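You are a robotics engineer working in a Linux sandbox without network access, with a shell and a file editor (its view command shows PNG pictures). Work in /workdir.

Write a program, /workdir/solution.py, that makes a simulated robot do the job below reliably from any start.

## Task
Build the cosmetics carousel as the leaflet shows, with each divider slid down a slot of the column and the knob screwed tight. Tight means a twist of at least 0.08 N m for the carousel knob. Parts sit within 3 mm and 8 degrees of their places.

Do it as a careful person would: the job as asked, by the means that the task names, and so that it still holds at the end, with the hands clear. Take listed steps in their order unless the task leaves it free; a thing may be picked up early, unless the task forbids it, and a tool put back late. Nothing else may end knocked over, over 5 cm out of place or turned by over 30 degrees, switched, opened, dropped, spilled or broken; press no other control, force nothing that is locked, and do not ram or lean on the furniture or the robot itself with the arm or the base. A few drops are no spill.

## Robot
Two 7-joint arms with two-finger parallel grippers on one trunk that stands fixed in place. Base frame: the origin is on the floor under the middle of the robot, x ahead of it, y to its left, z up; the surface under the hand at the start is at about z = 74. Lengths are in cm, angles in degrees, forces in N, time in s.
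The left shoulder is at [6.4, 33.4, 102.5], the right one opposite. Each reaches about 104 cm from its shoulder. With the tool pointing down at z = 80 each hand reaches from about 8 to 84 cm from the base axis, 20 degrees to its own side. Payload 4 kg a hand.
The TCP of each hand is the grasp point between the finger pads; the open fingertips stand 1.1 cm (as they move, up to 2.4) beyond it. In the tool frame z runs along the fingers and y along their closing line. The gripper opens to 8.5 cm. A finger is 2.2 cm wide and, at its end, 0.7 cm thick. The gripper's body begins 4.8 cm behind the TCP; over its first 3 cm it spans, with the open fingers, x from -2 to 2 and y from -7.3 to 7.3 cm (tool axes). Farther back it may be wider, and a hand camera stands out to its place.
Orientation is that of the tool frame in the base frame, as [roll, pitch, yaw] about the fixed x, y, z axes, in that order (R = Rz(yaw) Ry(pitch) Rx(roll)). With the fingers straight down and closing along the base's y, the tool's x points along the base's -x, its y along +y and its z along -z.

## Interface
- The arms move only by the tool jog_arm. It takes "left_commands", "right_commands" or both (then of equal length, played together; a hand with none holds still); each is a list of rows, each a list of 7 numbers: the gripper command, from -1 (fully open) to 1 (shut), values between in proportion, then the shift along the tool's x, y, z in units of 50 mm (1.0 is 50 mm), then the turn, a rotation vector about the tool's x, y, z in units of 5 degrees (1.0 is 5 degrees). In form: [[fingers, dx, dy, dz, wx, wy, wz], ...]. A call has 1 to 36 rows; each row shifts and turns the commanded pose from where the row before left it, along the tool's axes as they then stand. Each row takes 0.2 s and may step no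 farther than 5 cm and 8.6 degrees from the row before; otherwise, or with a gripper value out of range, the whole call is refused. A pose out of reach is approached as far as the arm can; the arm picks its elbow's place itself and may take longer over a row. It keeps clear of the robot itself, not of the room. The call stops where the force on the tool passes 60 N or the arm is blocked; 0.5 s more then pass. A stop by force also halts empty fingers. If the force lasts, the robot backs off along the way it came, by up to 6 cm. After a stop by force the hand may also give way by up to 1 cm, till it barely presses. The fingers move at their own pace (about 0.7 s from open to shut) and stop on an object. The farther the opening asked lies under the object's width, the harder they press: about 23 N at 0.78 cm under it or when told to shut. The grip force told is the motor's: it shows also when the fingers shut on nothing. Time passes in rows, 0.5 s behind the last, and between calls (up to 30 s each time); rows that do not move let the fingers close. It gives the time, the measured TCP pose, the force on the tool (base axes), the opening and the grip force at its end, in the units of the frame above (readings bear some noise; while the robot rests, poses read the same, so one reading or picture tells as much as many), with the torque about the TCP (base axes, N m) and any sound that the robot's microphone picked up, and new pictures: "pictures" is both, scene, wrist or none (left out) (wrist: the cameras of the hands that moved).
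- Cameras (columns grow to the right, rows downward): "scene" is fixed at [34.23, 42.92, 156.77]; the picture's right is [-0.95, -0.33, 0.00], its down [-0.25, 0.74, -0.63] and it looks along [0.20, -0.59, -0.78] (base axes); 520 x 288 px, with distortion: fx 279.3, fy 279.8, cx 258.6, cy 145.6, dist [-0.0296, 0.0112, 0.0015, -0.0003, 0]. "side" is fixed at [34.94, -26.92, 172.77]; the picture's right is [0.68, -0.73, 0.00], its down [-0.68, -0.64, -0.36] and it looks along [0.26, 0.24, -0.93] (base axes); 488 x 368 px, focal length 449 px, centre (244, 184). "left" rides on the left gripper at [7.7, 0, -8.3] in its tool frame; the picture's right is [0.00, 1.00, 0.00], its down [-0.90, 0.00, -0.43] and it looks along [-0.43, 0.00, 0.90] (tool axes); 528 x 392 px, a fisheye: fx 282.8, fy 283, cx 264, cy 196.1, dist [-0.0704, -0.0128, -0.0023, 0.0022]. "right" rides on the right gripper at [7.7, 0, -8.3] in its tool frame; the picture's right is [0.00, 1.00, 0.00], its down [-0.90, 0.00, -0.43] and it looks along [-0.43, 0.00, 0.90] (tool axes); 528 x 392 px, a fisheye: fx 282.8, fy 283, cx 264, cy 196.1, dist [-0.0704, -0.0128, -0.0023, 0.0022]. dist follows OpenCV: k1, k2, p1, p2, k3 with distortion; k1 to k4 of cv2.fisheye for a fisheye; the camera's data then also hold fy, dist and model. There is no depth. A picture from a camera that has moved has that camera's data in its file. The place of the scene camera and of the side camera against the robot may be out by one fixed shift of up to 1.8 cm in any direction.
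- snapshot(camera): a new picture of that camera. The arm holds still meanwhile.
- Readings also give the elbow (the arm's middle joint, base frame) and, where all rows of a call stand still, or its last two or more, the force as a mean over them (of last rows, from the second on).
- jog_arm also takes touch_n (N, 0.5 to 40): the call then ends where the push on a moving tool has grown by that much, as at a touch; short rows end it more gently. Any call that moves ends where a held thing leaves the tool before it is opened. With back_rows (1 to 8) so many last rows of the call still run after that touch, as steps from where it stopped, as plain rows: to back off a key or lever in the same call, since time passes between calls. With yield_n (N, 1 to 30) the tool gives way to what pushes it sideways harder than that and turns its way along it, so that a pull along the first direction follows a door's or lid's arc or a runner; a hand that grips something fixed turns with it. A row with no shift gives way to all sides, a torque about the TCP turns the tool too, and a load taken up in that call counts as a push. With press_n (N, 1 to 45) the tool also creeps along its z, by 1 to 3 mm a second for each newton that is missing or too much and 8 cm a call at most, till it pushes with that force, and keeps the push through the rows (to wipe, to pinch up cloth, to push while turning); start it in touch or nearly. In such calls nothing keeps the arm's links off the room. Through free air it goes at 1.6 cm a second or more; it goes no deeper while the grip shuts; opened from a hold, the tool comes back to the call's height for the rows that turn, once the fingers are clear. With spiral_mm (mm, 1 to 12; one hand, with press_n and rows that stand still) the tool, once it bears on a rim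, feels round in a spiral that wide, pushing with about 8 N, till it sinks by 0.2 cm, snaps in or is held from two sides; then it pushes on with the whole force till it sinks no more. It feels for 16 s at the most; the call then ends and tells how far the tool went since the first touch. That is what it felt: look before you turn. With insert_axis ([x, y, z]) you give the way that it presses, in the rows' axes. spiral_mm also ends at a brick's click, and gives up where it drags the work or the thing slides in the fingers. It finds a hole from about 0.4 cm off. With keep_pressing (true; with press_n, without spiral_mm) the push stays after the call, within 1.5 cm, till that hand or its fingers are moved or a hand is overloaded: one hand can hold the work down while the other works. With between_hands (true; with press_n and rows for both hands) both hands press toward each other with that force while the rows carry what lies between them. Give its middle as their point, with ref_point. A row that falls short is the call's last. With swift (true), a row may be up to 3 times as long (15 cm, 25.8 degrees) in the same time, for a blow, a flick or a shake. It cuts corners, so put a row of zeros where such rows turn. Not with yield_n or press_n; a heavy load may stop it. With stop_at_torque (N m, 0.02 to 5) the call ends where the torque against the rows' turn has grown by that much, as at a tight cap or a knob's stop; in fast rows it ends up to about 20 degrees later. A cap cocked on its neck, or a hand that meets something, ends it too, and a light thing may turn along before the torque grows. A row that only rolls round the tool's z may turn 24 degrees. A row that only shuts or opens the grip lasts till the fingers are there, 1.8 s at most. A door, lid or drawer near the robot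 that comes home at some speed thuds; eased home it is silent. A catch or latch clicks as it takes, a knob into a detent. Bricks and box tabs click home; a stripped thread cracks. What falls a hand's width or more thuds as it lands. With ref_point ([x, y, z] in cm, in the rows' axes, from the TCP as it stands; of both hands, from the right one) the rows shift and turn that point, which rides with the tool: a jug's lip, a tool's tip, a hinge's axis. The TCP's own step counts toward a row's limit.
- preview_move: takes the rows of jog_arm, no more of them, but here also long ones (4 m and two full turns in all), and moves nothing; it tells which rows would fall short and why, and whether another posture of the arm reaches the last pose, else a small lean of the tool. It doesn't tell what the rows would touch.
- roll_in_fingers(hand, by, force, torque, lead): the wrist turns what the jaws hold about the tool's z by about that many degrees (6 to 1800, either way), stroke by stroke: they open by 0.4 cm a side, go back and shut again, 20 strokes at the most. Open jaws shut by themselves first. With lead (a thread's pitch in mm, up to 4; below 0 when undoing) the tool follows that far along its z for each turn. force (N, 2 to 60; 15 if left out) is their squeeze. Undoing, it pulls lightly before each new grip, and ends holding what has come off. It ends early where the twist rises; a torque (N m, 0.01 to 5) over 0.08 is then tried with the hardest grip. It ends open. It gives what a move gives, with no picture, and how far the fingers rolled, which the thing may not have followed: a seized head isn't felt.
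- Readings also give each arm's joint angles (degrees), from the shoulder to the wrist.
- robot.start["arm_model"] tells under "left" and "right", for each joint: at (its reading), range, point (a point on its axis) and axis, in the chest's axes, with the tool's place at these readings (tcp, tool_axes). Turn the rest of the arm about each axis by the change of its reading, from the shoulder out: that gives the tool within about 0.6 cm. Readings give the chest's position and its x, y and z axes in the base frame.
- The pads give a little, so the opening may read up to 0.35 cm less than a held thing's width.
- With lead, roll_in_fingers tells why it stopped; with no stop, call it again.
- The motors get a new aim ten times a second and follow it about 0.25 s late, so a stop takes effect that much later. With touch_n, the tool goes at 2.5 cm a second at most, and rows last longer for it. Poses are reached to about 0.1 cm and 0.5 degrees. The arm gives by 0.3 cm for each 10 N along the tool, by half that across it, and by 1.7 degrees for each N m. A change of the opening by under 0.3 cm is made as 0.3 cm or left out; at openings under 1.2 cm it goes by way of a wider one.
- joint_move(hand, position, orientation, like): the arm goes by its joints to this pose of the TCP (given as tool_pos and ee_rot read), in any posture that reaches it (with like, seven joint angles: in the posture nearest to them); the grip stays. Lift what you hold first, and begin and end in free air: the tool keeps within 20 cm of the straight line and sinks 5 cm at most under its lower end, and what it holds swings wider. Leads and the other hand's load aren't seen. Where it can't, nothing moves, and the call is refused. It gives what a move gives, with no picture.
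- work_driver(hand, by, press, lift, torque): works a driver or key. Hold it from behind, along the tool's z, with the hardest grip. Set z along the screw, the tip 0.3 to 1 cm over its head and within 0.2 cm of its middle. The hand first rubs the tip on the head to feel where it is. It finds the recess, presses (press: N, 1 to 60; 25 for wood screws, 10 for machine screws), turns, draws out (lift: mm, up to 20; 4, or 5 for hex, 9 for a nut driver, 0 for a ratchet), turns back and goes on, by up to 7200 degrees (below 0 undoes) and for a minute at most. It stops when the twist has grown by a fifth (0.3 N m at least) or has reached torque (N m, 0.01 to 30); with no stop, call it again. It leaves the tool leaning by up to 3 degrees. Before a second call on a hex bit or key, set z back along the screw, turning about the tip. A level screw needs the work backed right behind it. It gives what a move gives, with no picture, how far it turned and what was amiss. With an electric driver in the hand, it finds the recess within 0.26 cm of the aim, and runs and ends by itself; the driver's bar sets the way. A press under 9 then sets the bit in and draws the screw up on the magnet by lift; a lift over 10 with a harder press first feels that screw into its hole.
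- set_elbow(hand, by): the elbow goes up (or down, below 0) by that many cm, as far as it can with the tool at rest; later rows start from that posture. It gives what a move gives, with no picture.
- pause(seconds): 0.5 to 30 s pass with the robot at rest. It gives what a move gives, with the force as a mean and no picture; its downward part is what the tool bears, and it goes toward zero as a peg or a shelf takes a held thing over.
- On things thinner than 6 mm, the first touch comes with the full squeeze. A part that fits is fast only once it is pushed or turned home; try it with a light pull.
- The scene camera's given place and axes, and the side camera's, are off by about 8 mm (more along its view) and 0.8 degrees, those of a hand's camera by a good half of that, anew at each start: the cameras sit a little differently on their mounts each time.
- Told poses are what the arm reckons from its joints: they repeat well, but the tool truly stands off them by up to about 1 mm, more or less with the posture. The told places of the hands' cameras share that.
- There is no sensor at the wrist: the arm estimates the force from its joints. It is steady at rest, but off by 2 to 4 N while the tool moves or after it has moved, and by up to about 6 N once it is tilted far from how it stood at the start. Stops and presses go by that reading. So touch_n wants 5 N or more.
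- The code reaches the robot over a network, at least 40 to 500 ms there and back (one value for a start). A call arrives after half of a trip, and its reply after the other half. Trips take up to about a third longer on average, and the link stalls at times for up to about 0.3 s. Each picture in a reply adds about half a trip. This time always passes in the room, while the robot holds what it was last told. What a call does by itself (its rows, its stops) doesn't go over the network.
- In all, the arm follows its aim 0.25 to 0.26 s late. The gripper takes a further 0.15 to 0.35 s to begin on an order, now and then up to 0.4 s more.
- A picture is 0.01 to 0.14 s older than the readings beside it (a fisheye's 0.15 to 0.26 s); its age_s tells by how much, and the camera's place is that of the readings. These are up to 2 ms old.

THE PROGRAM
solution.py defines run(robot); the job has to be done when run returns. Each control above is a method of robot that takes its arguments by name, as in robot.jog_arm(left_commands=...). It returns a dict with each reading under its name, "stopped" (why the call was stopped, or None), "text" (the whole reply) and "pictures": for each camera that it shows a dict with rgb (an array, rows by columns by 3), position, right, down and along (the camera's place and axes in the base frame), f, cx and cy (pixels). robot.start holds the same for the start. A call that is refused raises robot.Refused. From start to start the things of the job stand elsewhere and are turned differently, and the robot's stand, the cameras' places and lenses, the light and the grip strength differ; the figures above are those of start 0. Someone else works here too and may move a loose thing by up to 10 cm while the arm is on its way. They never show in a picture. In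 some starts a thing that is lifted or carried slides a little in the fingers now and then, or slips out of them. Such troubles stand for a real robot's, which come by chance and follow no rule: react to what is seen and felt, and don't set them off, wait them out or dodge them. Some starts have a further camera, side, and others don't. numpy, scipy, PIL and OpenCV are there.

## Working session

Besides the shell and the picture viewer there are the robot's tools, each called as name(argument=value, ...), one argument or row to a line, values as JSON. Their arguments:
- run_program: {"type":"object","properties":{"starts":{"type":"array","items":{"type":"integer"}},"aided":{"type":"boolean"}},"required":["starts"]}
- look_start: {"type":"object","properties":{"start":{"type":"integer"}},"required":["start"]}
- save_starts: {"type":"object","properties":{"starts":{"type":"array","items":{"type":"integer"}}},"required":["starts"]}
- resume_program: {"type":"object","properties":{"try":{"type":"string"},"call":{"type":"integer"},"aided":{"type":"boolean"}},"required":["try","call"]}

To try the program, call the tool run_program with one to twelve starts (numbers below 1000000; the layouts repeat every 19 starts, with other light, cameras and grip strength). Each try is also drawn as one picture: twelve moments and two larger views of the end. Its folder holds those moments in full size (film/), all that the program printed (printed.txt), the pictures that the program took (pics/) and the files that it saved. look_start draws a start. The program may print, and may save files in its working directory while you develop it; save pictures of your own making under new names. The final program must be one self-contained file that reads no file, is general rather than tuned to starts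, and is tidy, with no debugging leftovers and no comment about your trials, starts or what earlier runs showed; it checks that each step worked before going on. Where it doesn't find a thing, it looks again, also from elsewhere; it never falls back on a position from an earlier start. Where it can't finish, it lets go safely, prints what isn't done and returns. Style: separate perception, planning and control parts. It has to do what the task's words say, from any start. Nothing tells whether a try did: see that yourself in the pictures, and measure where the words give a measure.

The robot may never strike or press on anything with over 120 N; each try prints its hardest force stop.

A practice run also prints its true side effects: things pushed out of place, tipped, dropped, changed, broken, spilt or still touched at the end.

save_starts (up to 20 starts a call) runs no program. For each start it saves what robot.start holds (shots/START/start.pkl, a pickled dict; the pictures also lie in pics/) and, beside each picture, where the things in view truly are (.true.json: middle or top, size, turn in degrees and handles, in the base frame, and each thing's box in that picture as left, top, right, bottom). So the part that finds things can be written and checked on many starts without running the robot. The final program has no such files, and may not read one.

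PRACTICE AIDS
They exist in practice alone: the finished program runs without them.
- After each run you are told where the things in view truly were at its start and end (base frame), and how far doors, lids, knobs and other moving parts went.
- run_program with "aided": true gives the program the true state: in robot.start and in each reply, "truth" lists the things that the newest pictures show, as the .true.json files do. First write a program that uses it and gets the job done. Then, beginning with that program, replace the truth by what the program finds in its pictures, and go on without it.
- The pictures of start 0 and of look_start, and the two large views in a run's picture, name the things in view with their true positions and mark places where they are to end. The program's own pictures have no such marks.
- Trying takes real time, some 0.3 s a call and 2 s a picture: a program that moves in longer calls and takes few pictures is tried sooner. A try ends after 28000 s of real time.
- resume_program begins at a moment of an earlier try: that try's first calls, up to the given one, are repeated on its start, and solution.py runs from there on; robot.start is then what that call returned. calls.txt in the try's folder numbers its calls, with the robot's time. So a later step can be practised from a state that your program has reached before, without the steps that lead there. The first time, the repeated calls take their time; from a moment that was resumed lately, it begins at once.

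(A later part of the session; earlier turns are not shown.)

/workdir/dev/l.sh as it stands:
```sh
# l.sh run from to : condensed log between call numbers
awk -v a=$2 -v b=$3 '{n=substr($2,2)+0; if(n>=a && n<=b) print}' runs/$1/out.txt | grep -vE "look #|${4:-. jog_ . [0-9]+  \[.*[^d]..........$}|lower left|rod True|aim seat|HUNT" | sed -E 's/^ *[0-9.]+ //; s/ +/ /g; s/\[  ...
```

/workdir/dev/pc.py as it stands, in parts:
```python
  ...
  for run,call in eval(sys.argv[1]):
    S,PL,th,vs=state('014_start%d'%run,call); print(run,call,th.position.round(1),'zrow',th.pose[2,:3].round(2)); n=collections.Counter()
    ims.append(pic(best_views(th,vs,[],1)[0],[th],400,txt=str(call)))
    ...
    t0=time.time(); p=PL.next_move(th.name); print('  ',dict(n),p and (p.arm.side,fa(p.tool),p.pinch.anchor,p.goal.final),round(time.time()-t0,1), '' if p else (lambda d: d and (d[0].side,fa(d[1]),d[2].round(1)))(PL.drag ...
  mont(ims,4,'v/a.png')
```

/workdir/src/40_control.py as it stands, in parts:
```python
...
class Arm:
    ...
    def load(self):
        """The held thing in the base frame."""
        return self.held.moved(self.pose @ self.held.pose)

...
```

```bash
cd /workdir; sh dev/l.sh 015_start41 313 546 ' . jog_ . ([0-9]+)  \[|hand d| rod | turn ' | sed -E 's/ F \[[^]]*\]//' | cut -c1-130 | head -120; python3 - <<'E'
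import pickle
f=open('runs/015_start42/log.pkl','rb')
while True:
    n,k,r=pickle.load(f)
    if n=='roll_in_fingers': print([x for x in r if not x.startswith(('left','right'))]); break
E
```

```text
c313 INJECT DROP divider 4 2 5
c314 TROUBLE dropped on purpose
c324 id 0.42 divider 4 [39.71 -17.29 74.3] tilt89.9 az-44 yaw46.0 TRUE [39.6,-17.2,74.3] y-134.0 t90
c324 plan divider 4 left [37.1 -14.81 75.81] [-44. -0. 1.2] final=False
c328 id 0.53 divider 4 [39.67 -17.27 74.27] tilt91.1 az-44 yaw46.1 TRUE [39.6,-17.2,74.3] y-134.0 t90
c328 plan divider 4 left [37.07 -14.78 75.76] [-43.9 -0. 0.5] final=False
c330 l 8 T [37.11,-14.82,75.8] w 8.53 
c336 l 8 T [39.99,-20.52,75.96] w 6.8 
c341 id 0.55 divider 4 [39.1 -23.98 74.33] tilt88.9 az75 yaw-15.5 TRUE [39.1,-23.9,74.3] y164.0 t90
c341 plan divider 4 left [40.01 -20.49 75.87] [-105.5 -0. 2.1] final=False
c345 id 0.54 divider 4 [39.07 -23.95 74.38] tilt88.9 az75 yaw-15.5 TRUE [39.1,-23.9,74.3] y164.0 t90
c345 plan divider 4 right [37.89 -27.78 76.26] [-101.9 -44.9 5.1] final=True
c351 id 0.52 divider 4 [39.03 -23.89 74.36] tilt89.5 az75 yaw-15.5 TRUE [39.1,-23.9,74.3] y164.0 t90
c351 plan divider 4 right [39.94 -20.29 76.12] [73.9 -12. -2.8] final=False
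c355 id 0.46 divider 4 [39.05 -23.9 74.3] tilt90.6 az75 yaw-15.4 TRUE [39.1,-23.9,74.3] y164.0 t90
c355 plan divider 4 right [39.97 -20.3 76.07] [74.1 -12. -2.3] final=False
c357 r 8 T [39.96,-20.29,75.99] w 8.53 
c363 r 9 T [42.42,-22.1,76.43] w 6.8 
c368 id 0.48 divider 4 [39.18 -24.09 74.26] tilt90.8 az30 yaw-59.6 TRUE [39.2,-24.0,74.3] y120.0 t90
c368 plan divider 4 right [42.36 -22.17 76.04] [30.1 -12. -1.6] final=False
c372 id 0.47 divider 4 [39.16 -24.06 74.29] tilt90.8 az30 yaw-59.7 TRUE [39.2,-24.0,74.3] y120.0 t90
c372 plan divider 4 right [42.34 -22.14 76.03] [29.9 -12. -1.7] final=False
c374 r 8 T [42.4,-22.13,76.04] w 8.53 
c375 TROUBLE the fingers missed the divider 4
c378 plan divider 4 right [42.34 -22.14 76.03] [29.9 -12. -1.7] final=False
c382 id 0.45 divider 4 [37.29 -22.11 74.25] tilt90.9 az29 yaw-61.2 TRUE [37.4,-22.1,74.3] y119.0 t90
c382 plan divider 4 right [40.52 -20.26 76.06] [28.3 -12. -2.2] final=False
c384 r 8 T [40.54,-20.32,76.05] w 8.53 
c390 r 9 T [42.35,-22.14,76.42] w 6.8 
c395 id 0.45 divider 4 [39.19 -24.01 74.29] tilt90.6 az30 yaw-60.3 TRUE [39.2,-24.0,74.3] y120.0 t90
c395 plan divider 4 right [42.39 -22.12 76.02] [29.4 -12. -1.4] final=False
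c399 id 0.45 divider 4 [39.19 -24.01 74.29] tilt90.8 az30 yaw-60.3 TRUE [39.2,-24.0,74.3] y120.0 t90
c399 plan divider 4 right [42.39 -22.13 76.02] [29.4 -12. -1.4] final=False
c401 r 8 T [42.42,-22.1,76.06] w 8.48 
c407 r 8 T [42.35,-22.14,76.38] w 6.8 
c412 id 0.46 divider 4 [39.14 -24.03 74.3] tilt90.9 az30 yaw-60.0 TRUE [39.2,-24.0,74.3] y120.0 t90
c412 plan divider 4 right [42.34 -22.14 76.01] [29.7 -12. -1.3] final=False
c416 id 0.45 divider 4 [39.16 -24.02 74.33] tilt90.6 az30 yaw-60.1 TRUE [39.2,-24.0,74.3] y120.0 t90
c416 plan divider 4 right [42.36 -22.13 76.04] [29.5 -12. -1.8] final=False
c418 r 8 T [42.38,-22.11,76.02] w 8.48 
c424 r 8 T [42.34,-22.02,76.34] w 6.8 
c429 id 0.46 divider 4 [39.04 -23.94 74.3] tilt90.8 az30 yaw-60.5 TRUE [39.1,-23.9,74.3] y120.0 t90
c429 plan divider 4 right [42.25 -22.08 76.] [29.3 -12. -1.3] final=False
c433 id 0.43 divider 4 [39.02 -23.94 74.28] tilt91.2 az29 yaw-60.5 TRUE [39.1,-23.9,74.3] y120.0 t90
c433 plan divider 4 right [42.24 -22.07 76.02] [29.2 -12. -1.4] final=False
c435 r 7 T [42.25,-22.03,76.07] w 8.53 
c441 r 8 T [42.35,-22.09,76.42] w 6.8 
c446 id 0.46 divider 4 [39.13 -23.98 74.29] tilt90.8 az30 yaw-59.9 TRUE [39.2,-23.9,74.3] y120.0 t90
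c446 plan divider 4 right [42.33 -22.09 75.99] [29.8 -12. -1.2] final=False
c450 id 0.43 divider 4 [39.14 -23.99 74.25] tilt91.2 az30 yaw-59.8 TRUE [39.2,-23.9,74.3] y120.0 t90
c450 plan divider 4 right [42.33 -22.08 76.01] [29.9 -12. -1.5] final=False
c452 r 8 T [42.43,-22.12,75.98] w 8.48 
c458 r 8 T [42.43,-22.09,76.34] w 6.8 
c463 id 0.44 divider 4 [39.15 -24. 74.29] tilt90.7 az30 yaw-60.3 TRUE [39.2,-24.0,74.3] y120.0 t90
c463 plan divider 4 right [42.36 -22.12 76.02] [29.5 -12. -1.3] final=False
c467 id 0.45 divider 4 [39.19 -23.99 74.3] tilt90.7 az30 yaw-60.4 TRUE [39.2,-24.0,74.3] y120.0 t90
c467 plan divider 4 right [42.39 -22.1 76.03] [29.3 -12. -1.7] final=False
c469 r 8 T [42.44,-22.11,76.06] w 8.53 
c475 r 8 T [42.42,-21.99,76.5] w 6.8 
c480 id 0.47 divider 4 [39.18 -23.91 74.3] tilt90.8 az30 yaw-60.2 TRUE [39.2,-23.9,74.3] y120.0 t90
c480 plan divider 4 right [42.39 -22.04 75.99] [29.6 -12. -1.2] final=False
c484 id 0.48 divider 4 [39.18 -23.92 74.29] tilt90.6 az30 yaw-60.1 TRUE [39.2,-23.9,74.3] y120.0 t90
c484 plan divider 4 right [42.38 -22.03 76.02] [29.6 -12. -1.6] final=False
c486 r 8 T [42.35,-22.06,76.01] w 8.53 
c492 r 8 T [42.4,-22.12,76.4] w 6.8 
c497 id 0.44 divider 4 [39.17 -23.99 74.29] tilt90.8 az30 yaw-60.3 TRUE [39.2,-24.0,74.3] y120.0 t90
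c497 plan divider 4 right [42.38 -22.11 76.01] [29.4 -12. -1.3] final=False
c501 id 0.45 divider 4 [39.21 -23.99 74.29] tilt90.9 az30 yaw-60.3 TRUE [39.2,-24.0,74.3] y120.0 t90
c501 plan divider 4 right [42.41 -22.1 76.03] [29.4 -12. -1.7] final=False
c503 r 7 T [42.47,-22.1,76.06] w 8.48 
c504 TROUBLE the fingers missed the divider 4
c507 plan divider 4 right [42.41 -22.1 76.03] [29.4 -12. -1.7] final=False
c511 id 0.44 divider 4 [36.86 -21.74 74.22] tilt90.8 az30 yaw-59.5 TRUE [37.0,-21.7,74.3] y121.0 t90
c511 plan divider 4 right [40.04 -19.81 76.02] [30.2 -12. -1.6] final=False
c515 id 0.45 divider 4 [36.94 -21.75 74.33] tilt90.7 az31 yaw-59.5 TRUE [37.0,-21.7,74.3] y121.0 t90
c515 plan divider 4 right [40.12 -19.82 76.04] [30.2 -12. -1.6] final=False
c517 r 7 T [40.14,-19.83,76.02] w 8.53 
c523 r 8 T [42.38,-22.14,76.34] w 6.8 
c528 id 0.47 divider 4 [39.11 -24.06 74.29] tilt90.8 az30 yaw-59.9 TRUE [39.2,-24.0,74.3] y120.0 t90
c528 plan divider 4 right [42.31 -22.17 75.99] [29.8 -12. -1.2] final=False
c532 id 0.43 divider 4 [39.13 -24.04 74.3] tilt90.8 az30 yaw-60.0 TRUE [39.2,-24.0,74.3] y120.0 t90
c532 plan divider 4 right [42.32 -22.14 76.04] [29.6 -12. -1.9] final=False
c534 r 7 T [42.29,-22.1,76.05] w 8.53 
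c540 r 8 T [42.29,-22.13,76.43] w 6.8 
c545 id 0.47 divider 4 [39.08 -23.98 74.27] tilt90.9 az30 yaw-60.2 TRUE [39.1,-24.0,74.3] y120.0 t90
c545 GAVE UP divider 4 no grip was found that seats the divider 4
c545 ===== small dish real 2234
c545 plan small dish right [69.05 -10.68 77.99] [25.7 -0. 0.] final=True
['stopped', 'text', 't', 'chest position', 'chest axes', 'fingers rolled', 'strokes', 'truth', 'pictures']
```

```bash
cd /workdir; cat dev/p1.py; cat dev/p4.py | head -60; cat dev/p2.sh dev/p3.sh; cat dev/cs.py; nproc
```

```text
# planner dry run on cached surveys
from sv import *
class FA:
    def __init__(s,side,st,cam):
        s.side=side; s.reach=Reach(side,st); s.camera=cam; s.opening=s.width=OPEN; s.held=None; s.park()
    def park(s): s.pose=pose([44,50 if s.side=='left' else -50,101],facing(0)); s.azimuth=0
    def sweep(s,w,step=4.5,ts=8.): return s.reach.sweep(s.pose,s.azimuth,w,step,ts)
    def go(s,T): s.pose=T; a=s.reach.azimuth(T); s.azimuth=a+wrap(facing_angles(T[:3,:3])[0]-a)
def scene_of(n):
    st,cams,views,T=survey_log(n); P,C=pickle.load(open(f'cache/{n}.pkl','rb')); S=Scene()
    for k,p in P.items(): S.things[k]=Thing(k,PARTS[k][0] if k in PARTS else {'board':BOARD,'leaflet':LEAFLET}.get(k,HOLDER),p)
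    c=Cloth.__new__(Cloth); c.__dict__=C; S.scenery=[S.things['leaflet'],c]; S.survey_views=views
    k=S.things['knob']; tk=[t for t in T if t.name=='knob'][0]
    k.pose=pose(tk.position,{13:turn([0,73,0]),5:spin(60)@turn([0,90,0])}.get(n%19,turn([tk.tilt,0,0])))
    return S,[FA(h,st,cams[h]) for h in('left','right')]
fa=lambda T:'%d/%d'%tuple(facing_angles(T[:3,:3])[:2].round())
if __name__=='__main__':
  for n in eval(sys.argv[1]):
    S,arms=scene_of(n); PL=Planner(S,arms); out=[]; t0=time.time()
    def travel(a,T):
        w=PL.route(a,T)
        if w is None: out.append('NOROUTE')
        a.go(T)
    for name in PARTS:
        for k in range(4):
            p=PL.next_move(name,None,k)
            if not p: out.append(name+' NOPLAN'); break
            a=p.arm; a.opening=a.width=opening_for(p.pinch)
            for o in arms:
                if o is not a: T=o.pose; az=o.azimuth; o.park(); G=o.pose; o.pose=T; o.azimuth=az; travel(o,G)
            for T in PL.peeks(a,p.tool,S.things[name]): travel(a,T)
            th=S.things.pop(name); pl=min(equivalents(th),key=lambda q:np.linalg.norm(apply(q,np.array(p.pinch.anchor,float))-p.tool[:3,3])+9*np.linalg.norm(q[:3,:3]@p.pinch.axis-p.tool[:3,1]))
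            a.held=th.moved(p.hold); a.width=p.pinch.width; a.go(raised(p.tool,3))
            E_=PL.ends(a,a.held.pose,p.pinch,p.goal); end=E_[0][PL.best_end(name,p.pinch,*E_)[0]]
            if p.goal.final:
                top=raised(end,p.goal.rise+1.2-p.pinch.drop); f=S.things['foot'].position
                pts=np.array([[f[0],f[1],z] for z in(86.5,87.2,88)]); ss=PL.sights(a,top,pts)
                for T in ss: travel(a,T)
                if len(ss)<2: out.append('ONESIGHT')
            else: travel(a,raised(end,3))
            S.things[name]=th.moved(raised(end,-p.pinch.drop)@a.held.pose); a.held=None; a.width=a.opening; a.go(raised(end,p.goal.rise+2 if p.goal.final else 5))
            if name[:3] in("col","kno") or not p.goal.final and name!="foot": out.append(f"{name[:3]}{a.side[0].upper()} {fa(p.tool)}>{fa(end)}"+('' if p.goal.final else '@%d,%d'%tuple(end[:2,3])))
            if p.goal.final or name=='foot': S.built.append(name); break
    print(n%19,round(time.time()-t0),' '.join(out),flush=True)
from p1 import *
n=int(sys.argv[1]); S,arms=scene_of(n); PL=Planner(S,arms)
# build the stack
S.things['foot'].pose=pose([44,0,81]); S.built=['foot']
for name in list(PARTS)[1:-1]:
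    S.things[name].pose=S.seats(name)[0]; S.built.append(name)
k=S.things['knob']; print(k.pose)
for g in ('seated','standing','lying'):
    goal=getattr(PL,g)('knob'); print(g,np.min(goal.costs),[ (lambda p:p and (p.arm.side,fa(p.tool)))(PL.transfer(k,goal,l)) for l in (6,11,40,400)])
goal=PL.standing('knob')
for pinch,place,tools in PL.grasps(k):
    for a in arms:
        e=PL.effort(a,tools,6)
        for t,c in zip(tools,e):
            if c<12:
                hold=inverse(t)@place; E=PL.ends(a,hold,pinch,goal)
                print(a.side,fa(t),t[:3,3].round(2),round(c,1),'crowd',PL.crowding('knob',t,pinch),round(PL.room(t,opening_for(pinch)),2),E[1].min().round(1))
(python3 $1 "range(19,29)" $2 > /tmp/a1 2>&1 & python3 $1 "range(29,38)" $2 > /tmp/a2 2>&1; wait); cat /tmp/a1 /tmp/a2
f=$1; shift; (python3 $f 0 "$@" > /tmp/a1 2>&1 & python3 $f 1 "$@" > /tmp/a2 2>&1; wait); cat /tmp/a1 /tmp/a2
from rl import *
SH={**{n:s for n,(s,_) in PARTS.items()},'board':BOARD,'leaflet':LEAFLET}
def mk(t): return None if t is None else Thing(t[0],HOLDER if 'holder' in t[0] else SH[t[0]],t[1].copy())
def cases(runs,kinds):
    for run in runs:
        V=run_views(run); f=open(f'/workdir/runs/{run}/cases.pkl','rb')
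        while True:
            try: c=pickle.load(f)
            except EOFError: break
            if c['kind'] not in kinds or any(n is None for n,_ in c['views']): continue
            c['views']=[V[n].holding(mk(h)) if h else V[n] for n,h in c['views']]; c['id']=f"{run[1:3]}_{run.split('start')[1]}/{c['call']}"
            if 'things' in c:
                S=c['scene']=Scene(); S.things={t[0]:mk(t) for t in c['things']}; S.built=c['built']; S.scenery=[S.things.get('leaflet',S.things['board'])]
            yield c
def runs_for(pat,part=None):
    R=sorted(p.split('/')[-2] for q in pat.split(',') for p in glob.glob(f'/workdir/runs/{q}*/cases.pkl')); return R if part is None else R[int(part)::2]
def raw(views,name,near):
    c=[t for v in views[::-1] for t in v.raw if name.split()[0] in t['name'] and 'centre' in t]
    return min(c,key=lambda t:np.linalg.norm(np.array(t['centre'])-near)) if c else None
def errs(name,place,t):
    tl=angle_between(place[:3,2],UP); tt=t['tilt']
    if name!='knob' and 'dish' not in name: tl,tt=min(tl,180-tl),min(tt,180-tt)
    return np.linalg.norm(place[:3,3]-t['centre']),abs(tl-tt)
def pic(view,things,size=380,gamma=.8,txt='',others=()):
    P=[apply(t.pose,t.visible_edges(view,others)[0]) for t in things]; uv=view.project(np.vstack([t.skin() for t in things[:1]])); uv=np.clip(uv,0,view.size)
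    return show(view,P[0],size,r=(uv.max(0)-uv.min(0)).max()/2*1.2+15,c=(uv.min(0)+uv.max(0))/2,gamma=gamma,txt=txt,pts2=P[1] if len(P)>1 else None)
2
```

```bash
cd /workdir; sh dev/l.sh 015_start42 300 430 ' . jog_ . ([0-9]+)  \[|hand d| rod | turn ' | cut -c1-150 | head -60
```

```text
c301 id 0.57 divider 4 [54.5 -14.49 76.89] tilt89.5 az-91 yaw-0.7 TRUE [54.5,-14.5,76.9] y180.0 t90
c301 plan divider 4 left [54.55 -10.39 77.11] [-90.1 63. -0.6] final=True
c303 l 8 T [54.58,-10.37,77.15] F [0.5,-2.8,-2.6] w 8.53 
c305 INJECT DROP divider 4 2 5
c306 TROUBLE dropped on purpose
c314 id 0.48 divider 4 [45.7 -2.38 76.36] tilt89.7 az74 yaw-16.1 TRUE [45.7,-2.4,76.3] y164.0 t90
c314 plan divider 4 None
c314 TROUBLE there is no room or reach to grip the divider 4
c322 id 0.46 divider 4 [45.7 -2.37 76.33] tilt90.3 az74 yaw-15.8 TRUE [45.7,-2.4,76.3] y164.0 t90
c322 plan divider 4 None
c322 DRAG ('left','[45.7 -2.37 79.56] [-90. -0. 0.]',array([-4. ,-6.93,0.]))
c325 l 16 T [45.8,-2.39,79.91] F [-1.6,-0.1,-1.0] w 0.25 TOUCH
c326 l 6 T [45.82,-2.4,79.93] F [-1.2,-1.0,-1.2] w 0.28 TOUCH
c327 l 18 {'press_n': 8.0, [41.83,-9.15,76.42] F [1.1,1.8,2.7] w 0.28 
c328 TROUBLE there is no room or reach to grip the divider 4
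c336 id 0.50 divider 4 [45.46 -3.32 76.4] tilt90.6 az91 yaw1.3 TRUE [45.4,-3.4,76.3] y-179.0 t90
c336 plan divider 4 None
c336 DRAG ('left','[45.46 -3.32 79.63] [-90. -0. 0.]',array([-4. ,-6.93,0.]))
c339 l 16 T [45.54,-3.29,79.74] F [-2.2,0.1,-0.4] w 0.33 TOUCH
c340 l 6 T [45.53,-3.27,79.7] F [-1.9,0.2,-1.4] w 0.33 TOUCH
c341 l 18 {'press_n': 8.0, [41.75,-9.87,76.4] F [0.4,5.9,7.4] w 0.33 
c342 TROUBLE there is no room or reach to grip the divider 4
c350 id 0.48 divider 4 [45.49 -3.37 76.34] tilt90.1 az91 yaw0.8 TRUE [45.4,-3.4,76.3] y-179.0 t90
c350 plan divider 4 None
c350 DRAG ('left','[45.49 -3.37 79.56] [-90. -0. 0.]',array([-4. ,-6.93,0.]))
c353 l 15 T [45.52,-3.37,79.7] F [0.6,-2.0,-1.5] w 0.35 TOUCH
c354 l 6 T [45.54,-3.37,79.7] F [-0.1,-1.1,-1.8] w 0.35 TOUCH
c355 l 18 {'press_n': 8.0, [41.74,-9.87,76.41] F [0.7,9.5,11.5] w 0.35 
c356 TROUBLE there is no room or reach to grip the divider 4
c364 id 0.47 divider 4 [45.49 -3.41 76.4] tilt90.1 az91 yaw1.1 TRUE [45.4,-3.5,76.3] y-179.0 t90
c364 plan divider 4 None
c364 DRAG ('left','[45.49 -3.41 79.62] [-90. -0. 0.]',array([-0.,-8.,0.]))
c367 l 16 T [45.5,-3.32,79.69] F [-0.7,1.2,-0.5] w 0.35 TOUCH
c368 l 6 T [45.53,-3.34,79.71] F [-0.7,0.9,-0.1] w 0.35 TOUCH
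c369 l 18 {'press_n': 8.0, [45.53,-11.38,77.07] F [-1.1,0.0,0.8] w 0.35 
c370 TROUBLE there is no room or reach to grip the divider 4
c378 id 0.52 divider 4 [46.04 -5.76 76.36] tilt90.3 az114 yaw24.1 TRUE [46.0,-5.8,76.3] y-156.0 t90
c378 plan divider 4 None
c378 DRAG ('left','[46.04 -5.76 79.58] [-90. -0. 0.]',array([-4. ,-6.93,0.]))
c381 l 15 T [46.09,-5.83,79.86] F [-1.5,-1.6,-2.2] w 0.28 TOUCH
c382 l 6 T [46.08,-5.79,79.86] F [-0.6,-1.4,-2.0] w 0.28 TOUCH
c383 l 18 {'press_n': 8.0, [42.39,-12.42,76.39] F [0.7,5.2,9.4] w 0.28 
c384 TROUBLE there is no room or reach to grip the divider 4
c392 id 0.45 divider 4 [46.12 -5.74 76.4] tilt90.4 az116 yaw25.9 TRUE [46.1,-5.8,76.3] y-155.0 t90
c392 plan divider 4 None
c392 DRAG ('left','[46.12 -5.74 79.64] [-90. -0. 0.]',array([-4. ,-6.93,0.]))
c395 l 16 T [46.14,-5.76,80.01] F [-1.1,0.1,-0.3] w 0.33 TOUCH
c396 l 6 T [46.12,-5.81,79.98] F [-1.9,0.2,-0.1] w 0.33 TOUCH
c397 l 18 {'press_n': 8.0, [42.54,-12.49,76.4] F [-0.8,7.9,8.3] w 0.33 
c398 TROUBLE there is no room or reach to grip the divider 4
c406 id 0.46 divider 4 [46.1 -5.72 76.35] tilt90.2 az115 yaw25.6 TRUE [46.1,-5.8,76.3] y-155.0 t90
c406 plan divider 4 None
c406 DRAG ('left','[46.1 -5.72 79.58] [-90. -0. 0.]',array([-4. ,-6.93,0.]))
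c409 l 16 T [46.1,-5.82,79.89] F [-0.3,-0.1,-1.5] w 0.28 TOUCH
c410 l 6 T [46.12,-5.8,79.9] F [-1.3,-0.1,-1.3] w 0.28 TOUCH
c411 l 18 {'press_n': 8.0, [42.4,-12.37,76.41] F [0.6,6.2,7.6] w 0.28 
c412 TROUBLE there is no room or reach to grip the divider 4
c420 id 0.48 divider 4 [46.11 -5.72 76.38] tilt90.0 az116 yaw25.7 TRUE [46.1,-5.8,76.3] y-155.0 t90
c420 plan divider 4 None
c420 DRAG ('left','[46.11 -5.72 79.6] [-90. -0. 0.]',array([-4. ,-6.93,0.]))
```

```bash
cd /workdir; sed -i "s/state('014_start%d'%run,call)/state('%03d_start%d'%(14 if run<41 else 15,run),call)/" dev/pc.py; cd dev; sed -i "s#'v/a.png'#'/workdir/v/a.png'#" pc.py; python3 pc.py "[(42,314),(42,336),(42,378)]"; sed -n 1,127p ../src/12_models.py
```

```text
42 314 [45.7 -2.4 76.4] zrow [ 0.64 -0.77  0.01]
   {(0.4, np.True_, False): 26, (0.4, np.False_, False): 18, (0.85, np.False_, False): 2} None 0.6 ('left', '-90/0', array([-4. , -6.9,  0. ]))
42 336 [45.5 -3.3 76.4] zrow [ 0.63 -0.77 -0.01]
   {(0.4, np.True_, False): 28, (0.4, np.False_, False): 16, (0.85, np.False_, False): 2} None 0.5 ('left', '-90/0', array([-4. , -6.9,  0. ]))
42 378 [46.  -5.8 76.4] zrow [ 0.63 -0.77 -0.01]
   {(0.4, np.True_, False): 20, (0.4, np.False_, False): 24, (0.85, np.True_, False): 8, (0.85, np.False_, False): 2} None 0.6 ('left', '-90/0', array([-4. , -6.9,  0. ]))
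def dish(radius, height):
    low, high, floor, inner = -height / 2, height / 2, 0.4 - height / 2, radius - 0.33
    return Turned([(BORE, low), (radius, low), (radius, high - 0.04), (inner, high - 0.17),
                   (inner, floor), (BORE, floor)], "cream", 0.5)


def ring(radius, levels, colour, spacing):
    outline = [(BORE, levels[0]), *((radius, z) for z in levels), (BORE, levels[-1])]
    return Turned(outline, colour, spacing)


def rectangle(length, width):
    return np.array([(-1, -1), (1, -1), (1, 1), (-1, 1)]) * (length / 2, width / 2)


def slotted_outline():
    slot = [(1.8, -1.8), (1.8, -0.28), (1.45, -0.28), (1.45, -0.55), (0.9, -0.55), (0.9, 0.55),
            (1.45, 0.55), (1.45, 0.28), (1.8, 0.28)]
    return [spin(angle)[:2, :2] @ corner for angle in (0, 90, 180, 270) for corner in slot]


BORE = 0.45
FOOT = Turned([(0, -7), (7, -7), (7, -5.7), (6.7, -5.4), (0.4, -5.4), (0.4, 6.8), (0.3, 7),
               (0, 7)], "dark", 0.5)
BEARING = ring(2.62, (-0.45, -0.13, 0.17, 0.45), "steel", 0.25)
LARGE_DISH = dish(8.52, 2.2)
COLUMN = Drawn([slotted_outline(), Turned.circle(BORE, 0, 0.2)[:, :2]], 9.0, "cream", 0.4)
DIVIDER = Plate([(-3.4, -0.2), (3.05, -0.2), (3.05, -0.45), (3.38, -0.45), (3.38, 0.45),
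                 (3.05, 0.45), (3.05, 0.2), (-3.4, 0.2)], 8.8, 0.56, "pink", 0.4)
SMALL_DISH = dish(5.22, 1.5)
WASHER = ring(1.39, (-0.2, 0.2), "dark", 0.2)
KNOB = Turned([(BORE, -1.5), (0.9, -1.5), (0.9, -0.1), (1.4, 0.22), (1.4, 1.2), (1.1, 1.5),
               (0, 1.5), (0, 0), (BORE, 0)], "gold", 0.15)
ROD_TIP = Turned([(0, -1.5), (0.4, -1.5), (0.4, 1.32), (0.3, 1.5), (0, 1.5)], "steel", 0.1,
                 rings=[(0.4, 0.22), (0.4, 1.32), (0.3, 1.5)])
BOARD = Drawn([rectangle(27, 78)], 0.9, "wood", 0.9, 0.1)
HOLDER = Drawn([rectangle(5.4, 2.4), rectangle(5.2, 0.6)], 1.9, "wood", 1.0)
LEAFLET = Drawn([[(-9.65, -13.25), (9.65, -13.25), (0, 13.25)]], 41.5, "paper", 1.2, 0.1)

DIVIDERS = [f"divider {number}" for number in (1, 2, 3, 4)]
# The parts in the leaflet's order, each with the height of its middle in the carousel.
PARTS = {"foot": (FOOT, 7.0), "bearing": (BEARING, 2.05), "large dish": (LARGE_DISH, 3.6),
         "column": (COLUMN, 7.4), **dict.fromkeys(DIVIDERS, (DIVIDER, 7.3)),
         "small dish": (SMALL_DISH, 12.65), "washer": (WASHER, 12.5), "knob": (KNOB, 14.25)}
# The parts by which the carousel can be found, and the heights of its level surfaces.
GUIDES = ("foot", "large dish", "column", "small dish")
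FLOORS = {"foot": 1.6, "large dish": 2.9, "small dish": 12.3}
SLOT_RADIUS = 4.4
SPINS, QUARTERS = spins(range(0, 360, 15)), spins(range(0, 360, 90))

OPEN = 8.5
PADS = 1.2 * UP
TOOL_LENGTH = 31.0
# Straight stretches of one open finger's outline, as pairs of ends in the tool frame.
FINGER_OUTLINE = np.array([
    (1.042, -4.942, 0.768, 1.018, -4.393, 0.791),
    (0.704, -4.263, 1.040, -0.904, -4.264, 0.992),
    (-1.061, -4.263, 0.853, -1.076, -4.262, -2.137),
    (0.728, -5.553, -1.906, 0.704, -5.563, 0.149),
    (0.775, -6.628, -3.453, 0.749, -6.097, -3.237),
    (1.223, -7.058, -6.261, 1.219, -7.306, -4.375),
    (1.698, -3.130, -4.749, 1.724, -2.271, -5.757),
    (1.747, -3.354, -6.272, 1.722, -3.903, -5.632),
    (1.069, -1.130, -4.932, 1.039, -0.643, -4.940),
    (1.057, -0.408, -5.034, 1.045, -0.017, -5.126),
    (-1.024, -6.109, -4.077, -1.142, -6.019, -5.302),
    (1.236, -7.106, -3.642, 1.238, -6.685, -3.526),
]).reshape(-1, 2, 3)


def finger_tip(width):
    """How far the finger tips stand beyond the TCP at an opening."""
    return float(np.sqrt(5.706 ** 2 - (width / 2 - 0.5) ** 2) - 3.25)


def block(x, y, z):
    """A box, as a pose and half sizes, from its ranges along the three axes."""
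    ranges = np.array([x, y, z], float)
    return pose(ranges.mean(1)), np.abs(ranges[:, 1] - ranges[:, 0]) / 2


def link(a, b, half_x):
    """The box of a finger link between two pivots in the tool's y and z."""
    way = b - a
    frame = pose([0, *(a + b) / 2], turn([bearing_of(way), 0, 0]))
    return frame, np.array([half_x, np.linalg.norm(way) / 2 + 0.45, 0.58])


def gripper_boxes(width):
    """The boxes of the fingers and the palm at an opening; pads and finger backs come first."""
    tip, gap = finger_tip(width), width / 2
    swing = 0.58 - np.arcsin((gap - 0.55) / 5.76)
    ends, links = [], []
    for side in (np.array([1, 1]), np.array([-1, 1])):
        knuckle, heel = side * (gap + 0.77, tip - 4.45), side * (gap + 2.57, tip - 5.1)
        crank = side * (3.06 + 3.17 * np.cos(swing), 3.17 * np.sin(swing) - 8.36)
        ends += [block((-1.1, 1.1), side[0] * (gap + np.array([0, 0.72])), (tip - 3.75, tip)),
                 block((-0.8, 0.8), side[0] * (gap + np.array([0.7, 1.35])),
                       (tip - 4.4, tip - 0.75))]
        links += [link(side * (1.32, -7.76), knuckle, 1.8), link(knuckle, heel, 0.9),
                  link(crank, heel, 1.35), link(side * (3.06, -8.36), crank, 1.35)]
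    return ends + links + [block((-2, 2), (-2.5, 2.5), (-7.8, -4.8))]


def box_skin(box, spacing):
    frame, half = box
    cells = grid(*(np.linspace(-h, h, int(np.ceil(2 * h / spacing)) + 1) for h in half))
    return apply(frame, cells[np.any(np.abs(cells) > half - 1e-6, axis=1)])


@functools.lru_cache(maxsize=None)
def hand_skin(width):
    """Points all over the hand, its camera and the wrist, and the room that each is to keep."""
    boxes = gripper_boxes(width)
    boxes += [block((-3.2, 3.2), (-3.8, 3.8), (-10, -7.8)),
              block((-5.5, -3), (-1.7, 1.7), (-12, -8)),
              block((6.2, 10), (-1.7, 1.7), (-11.6, -7.8)),
              block((3, 7), (-1.2, 1.2), (-12, -10)),
              block((4, 8.3), (-4.7, 4.7), (-21, -13.5))]
    fingers = np.vstack([box_skin(box, 0.6) for box in boxes[:4]])
    body = np.vstack([box_skin(box, 1.3) for box in boxes[4:]]
                     + [Turned.circle(3.9, z, 1.2) for z in (-10, -11.3, -12.6)]
                     + [Turned.circle(5.0, z, 2.0) for z in np.arange(-36.0, -13.0, 2.0)])
    return np.vstack([fingers, body]), np.r_[np.full(len(fingers), 0.1), 0.3 - 0.04 * body[:, 2]]
```

View /workdir/v/a.png

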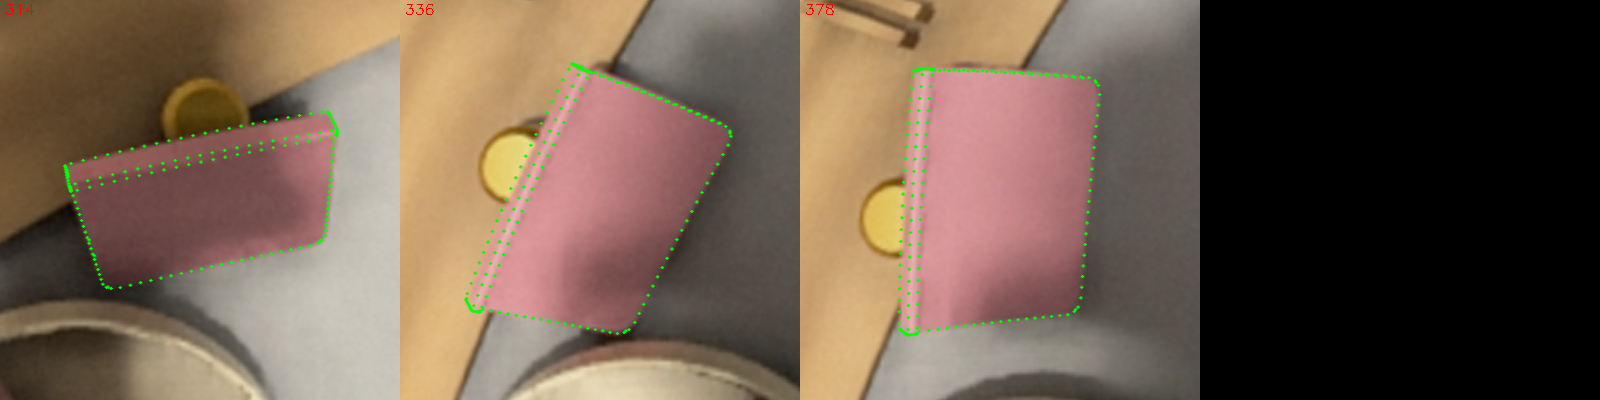

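```bash
cd /workdir; cat dev/replay.py | head -40; cat dev/rl.py; cat dev/ed.py; sed -n 1,162p src/00_head.py | grep -nE '^def |^class |^[A-Z_, ]+ =' 
```

```text
# replay.py run : replays a run's own solution against its log, with the present recorder
import sys,os,pickle
run=sys.argv[1]; d=f'/workdir/runs/{run}'; os.environ.update(OUT='/tmp/o_'+run,LOG='/dev/null',CASES=d+'/cases.pkl')
f=open(d+'/log.pkl','rb'); start=pickle.load(f)[2]
class Refused(Exception): pass
class End(BaseException): pass
class R:
    def __init__(s): s.start=start; s.Refused=Refused
    def __getattr__(s,name):
        def g(**k):
            try: n,kk,r=pickle.load(f)
            except EOFError: raise End
            assert n==name,(n,name)
            if isinstance(r,str): raise Refused(r)
            return r
        return g
src=open(d+'/solution.py').read().split('# ---- development recorder')[0]+open('/workdir/dev/rec.py').read()
g={}; exec(compile(src,'sol','exec'),g)
try: g['run'](R())
except End: pass
# read recorder logs
from sv import *
def calls(run):
    f=open(f'/workdir/runs/{run}/log.pkl','rb'); out=[]
    while True:
        try: out.append(pickle.load(f))
        except Exception: return out
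def run_views(run):
    C=calls(run); st=C[0][2]; cams={}; V={}; last=st; n=0
    snaps=[]
    for nm,k,r in C[1:]:
        if nm=='snapshot': snaps.append((k['camera'],r,last))
        elif not isinstance(r,str) and 't' in r: last=r
    last=st
    for h in('left','right'):
        P=[(st['pictures'][h],rd_pose(st,h))]+[(r['pictures'][h],rd_pose(l,h)) for c,r,l in snaps[:6] if c==h]
        c=cams[h]=Camera(*P[0]); c.find_mount(P); c.find_grey(P[:2]); c.pics=P
    for nm,k,r in C[1:]:
        if isinstance(r,str): continue
        if nm=='snapshot':
            n+=1; h=k['camera']; v=V[n]=cams[h].view(r['pictures'][h],rd_pose(last,h),float(np.clip(last[h+'_grip_width'],0,8.5))); v.raw=r.get('truth',[]); v.T=truth_things(v.raw); v.side=h; v.last=last; v.pic=r['pictures'][h]; v.cam=cams[h]; v.reply=r
        elif 't' in r: last=r
    return V
def true(v,name): return [t for t in v.T if t.name==name.split()[0]]
def ed(f,*pairs):
    import glob
    p=glob.glob(f'/workdir/src/{f}*.py')[0] if f[0].isdigit() else '/workdir/'+f; s=open(p).read()
    for a,b in zip(pairs[::2],pairs[1::2]):
        if isinstance(a,tuple):
            i=s.index(a[0]); j=s.index(a[1],i) if a[1] else len(s); s=s[:i]+b+s[j:]
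        else:
            assert s.count(a)==1,(f,s.count(a),a); s=s.replace(a,b)
    open(p,'w').write(s)
23:X, Y, UP = np.eye(3)
24:TOOL_DOWN = np.diag([1.0, -1.0, -1.0])
27:def pose(position=(0, 0, 0), rotation=None):
35:def inverse(matrix):
39:def apply(matrix, points):
46:def rotate(matrix, directions):
51:def shifted(matrix, shift):
57:def raised(matrix, height):
61:def at_height(matrix, z):
65:def turn(vector):
70:def turn_vector(rotation):
74:def spin(angle):
78:def spins(angles):
83:def unit(vector):
87:def wrap(angle, period=360.0):
91:def bearing_of(vector):
96:def heading(angle):
100:def upright_at(position, place):
105:def angle_between(a, b):
109:def turn_onto(a, b):
117:def facing(azimuth, lean=0.0, roll=0.0):
123:def facing_angles(rotation):
128:def level_gap(a, b):
133:def alike(a, b, gap=3.0, angle=25.0):
140:def grid(*axes):
145:def spread(half, step):
151:def thinned(points, count):
156:def along_line(a, b, spacing):
```

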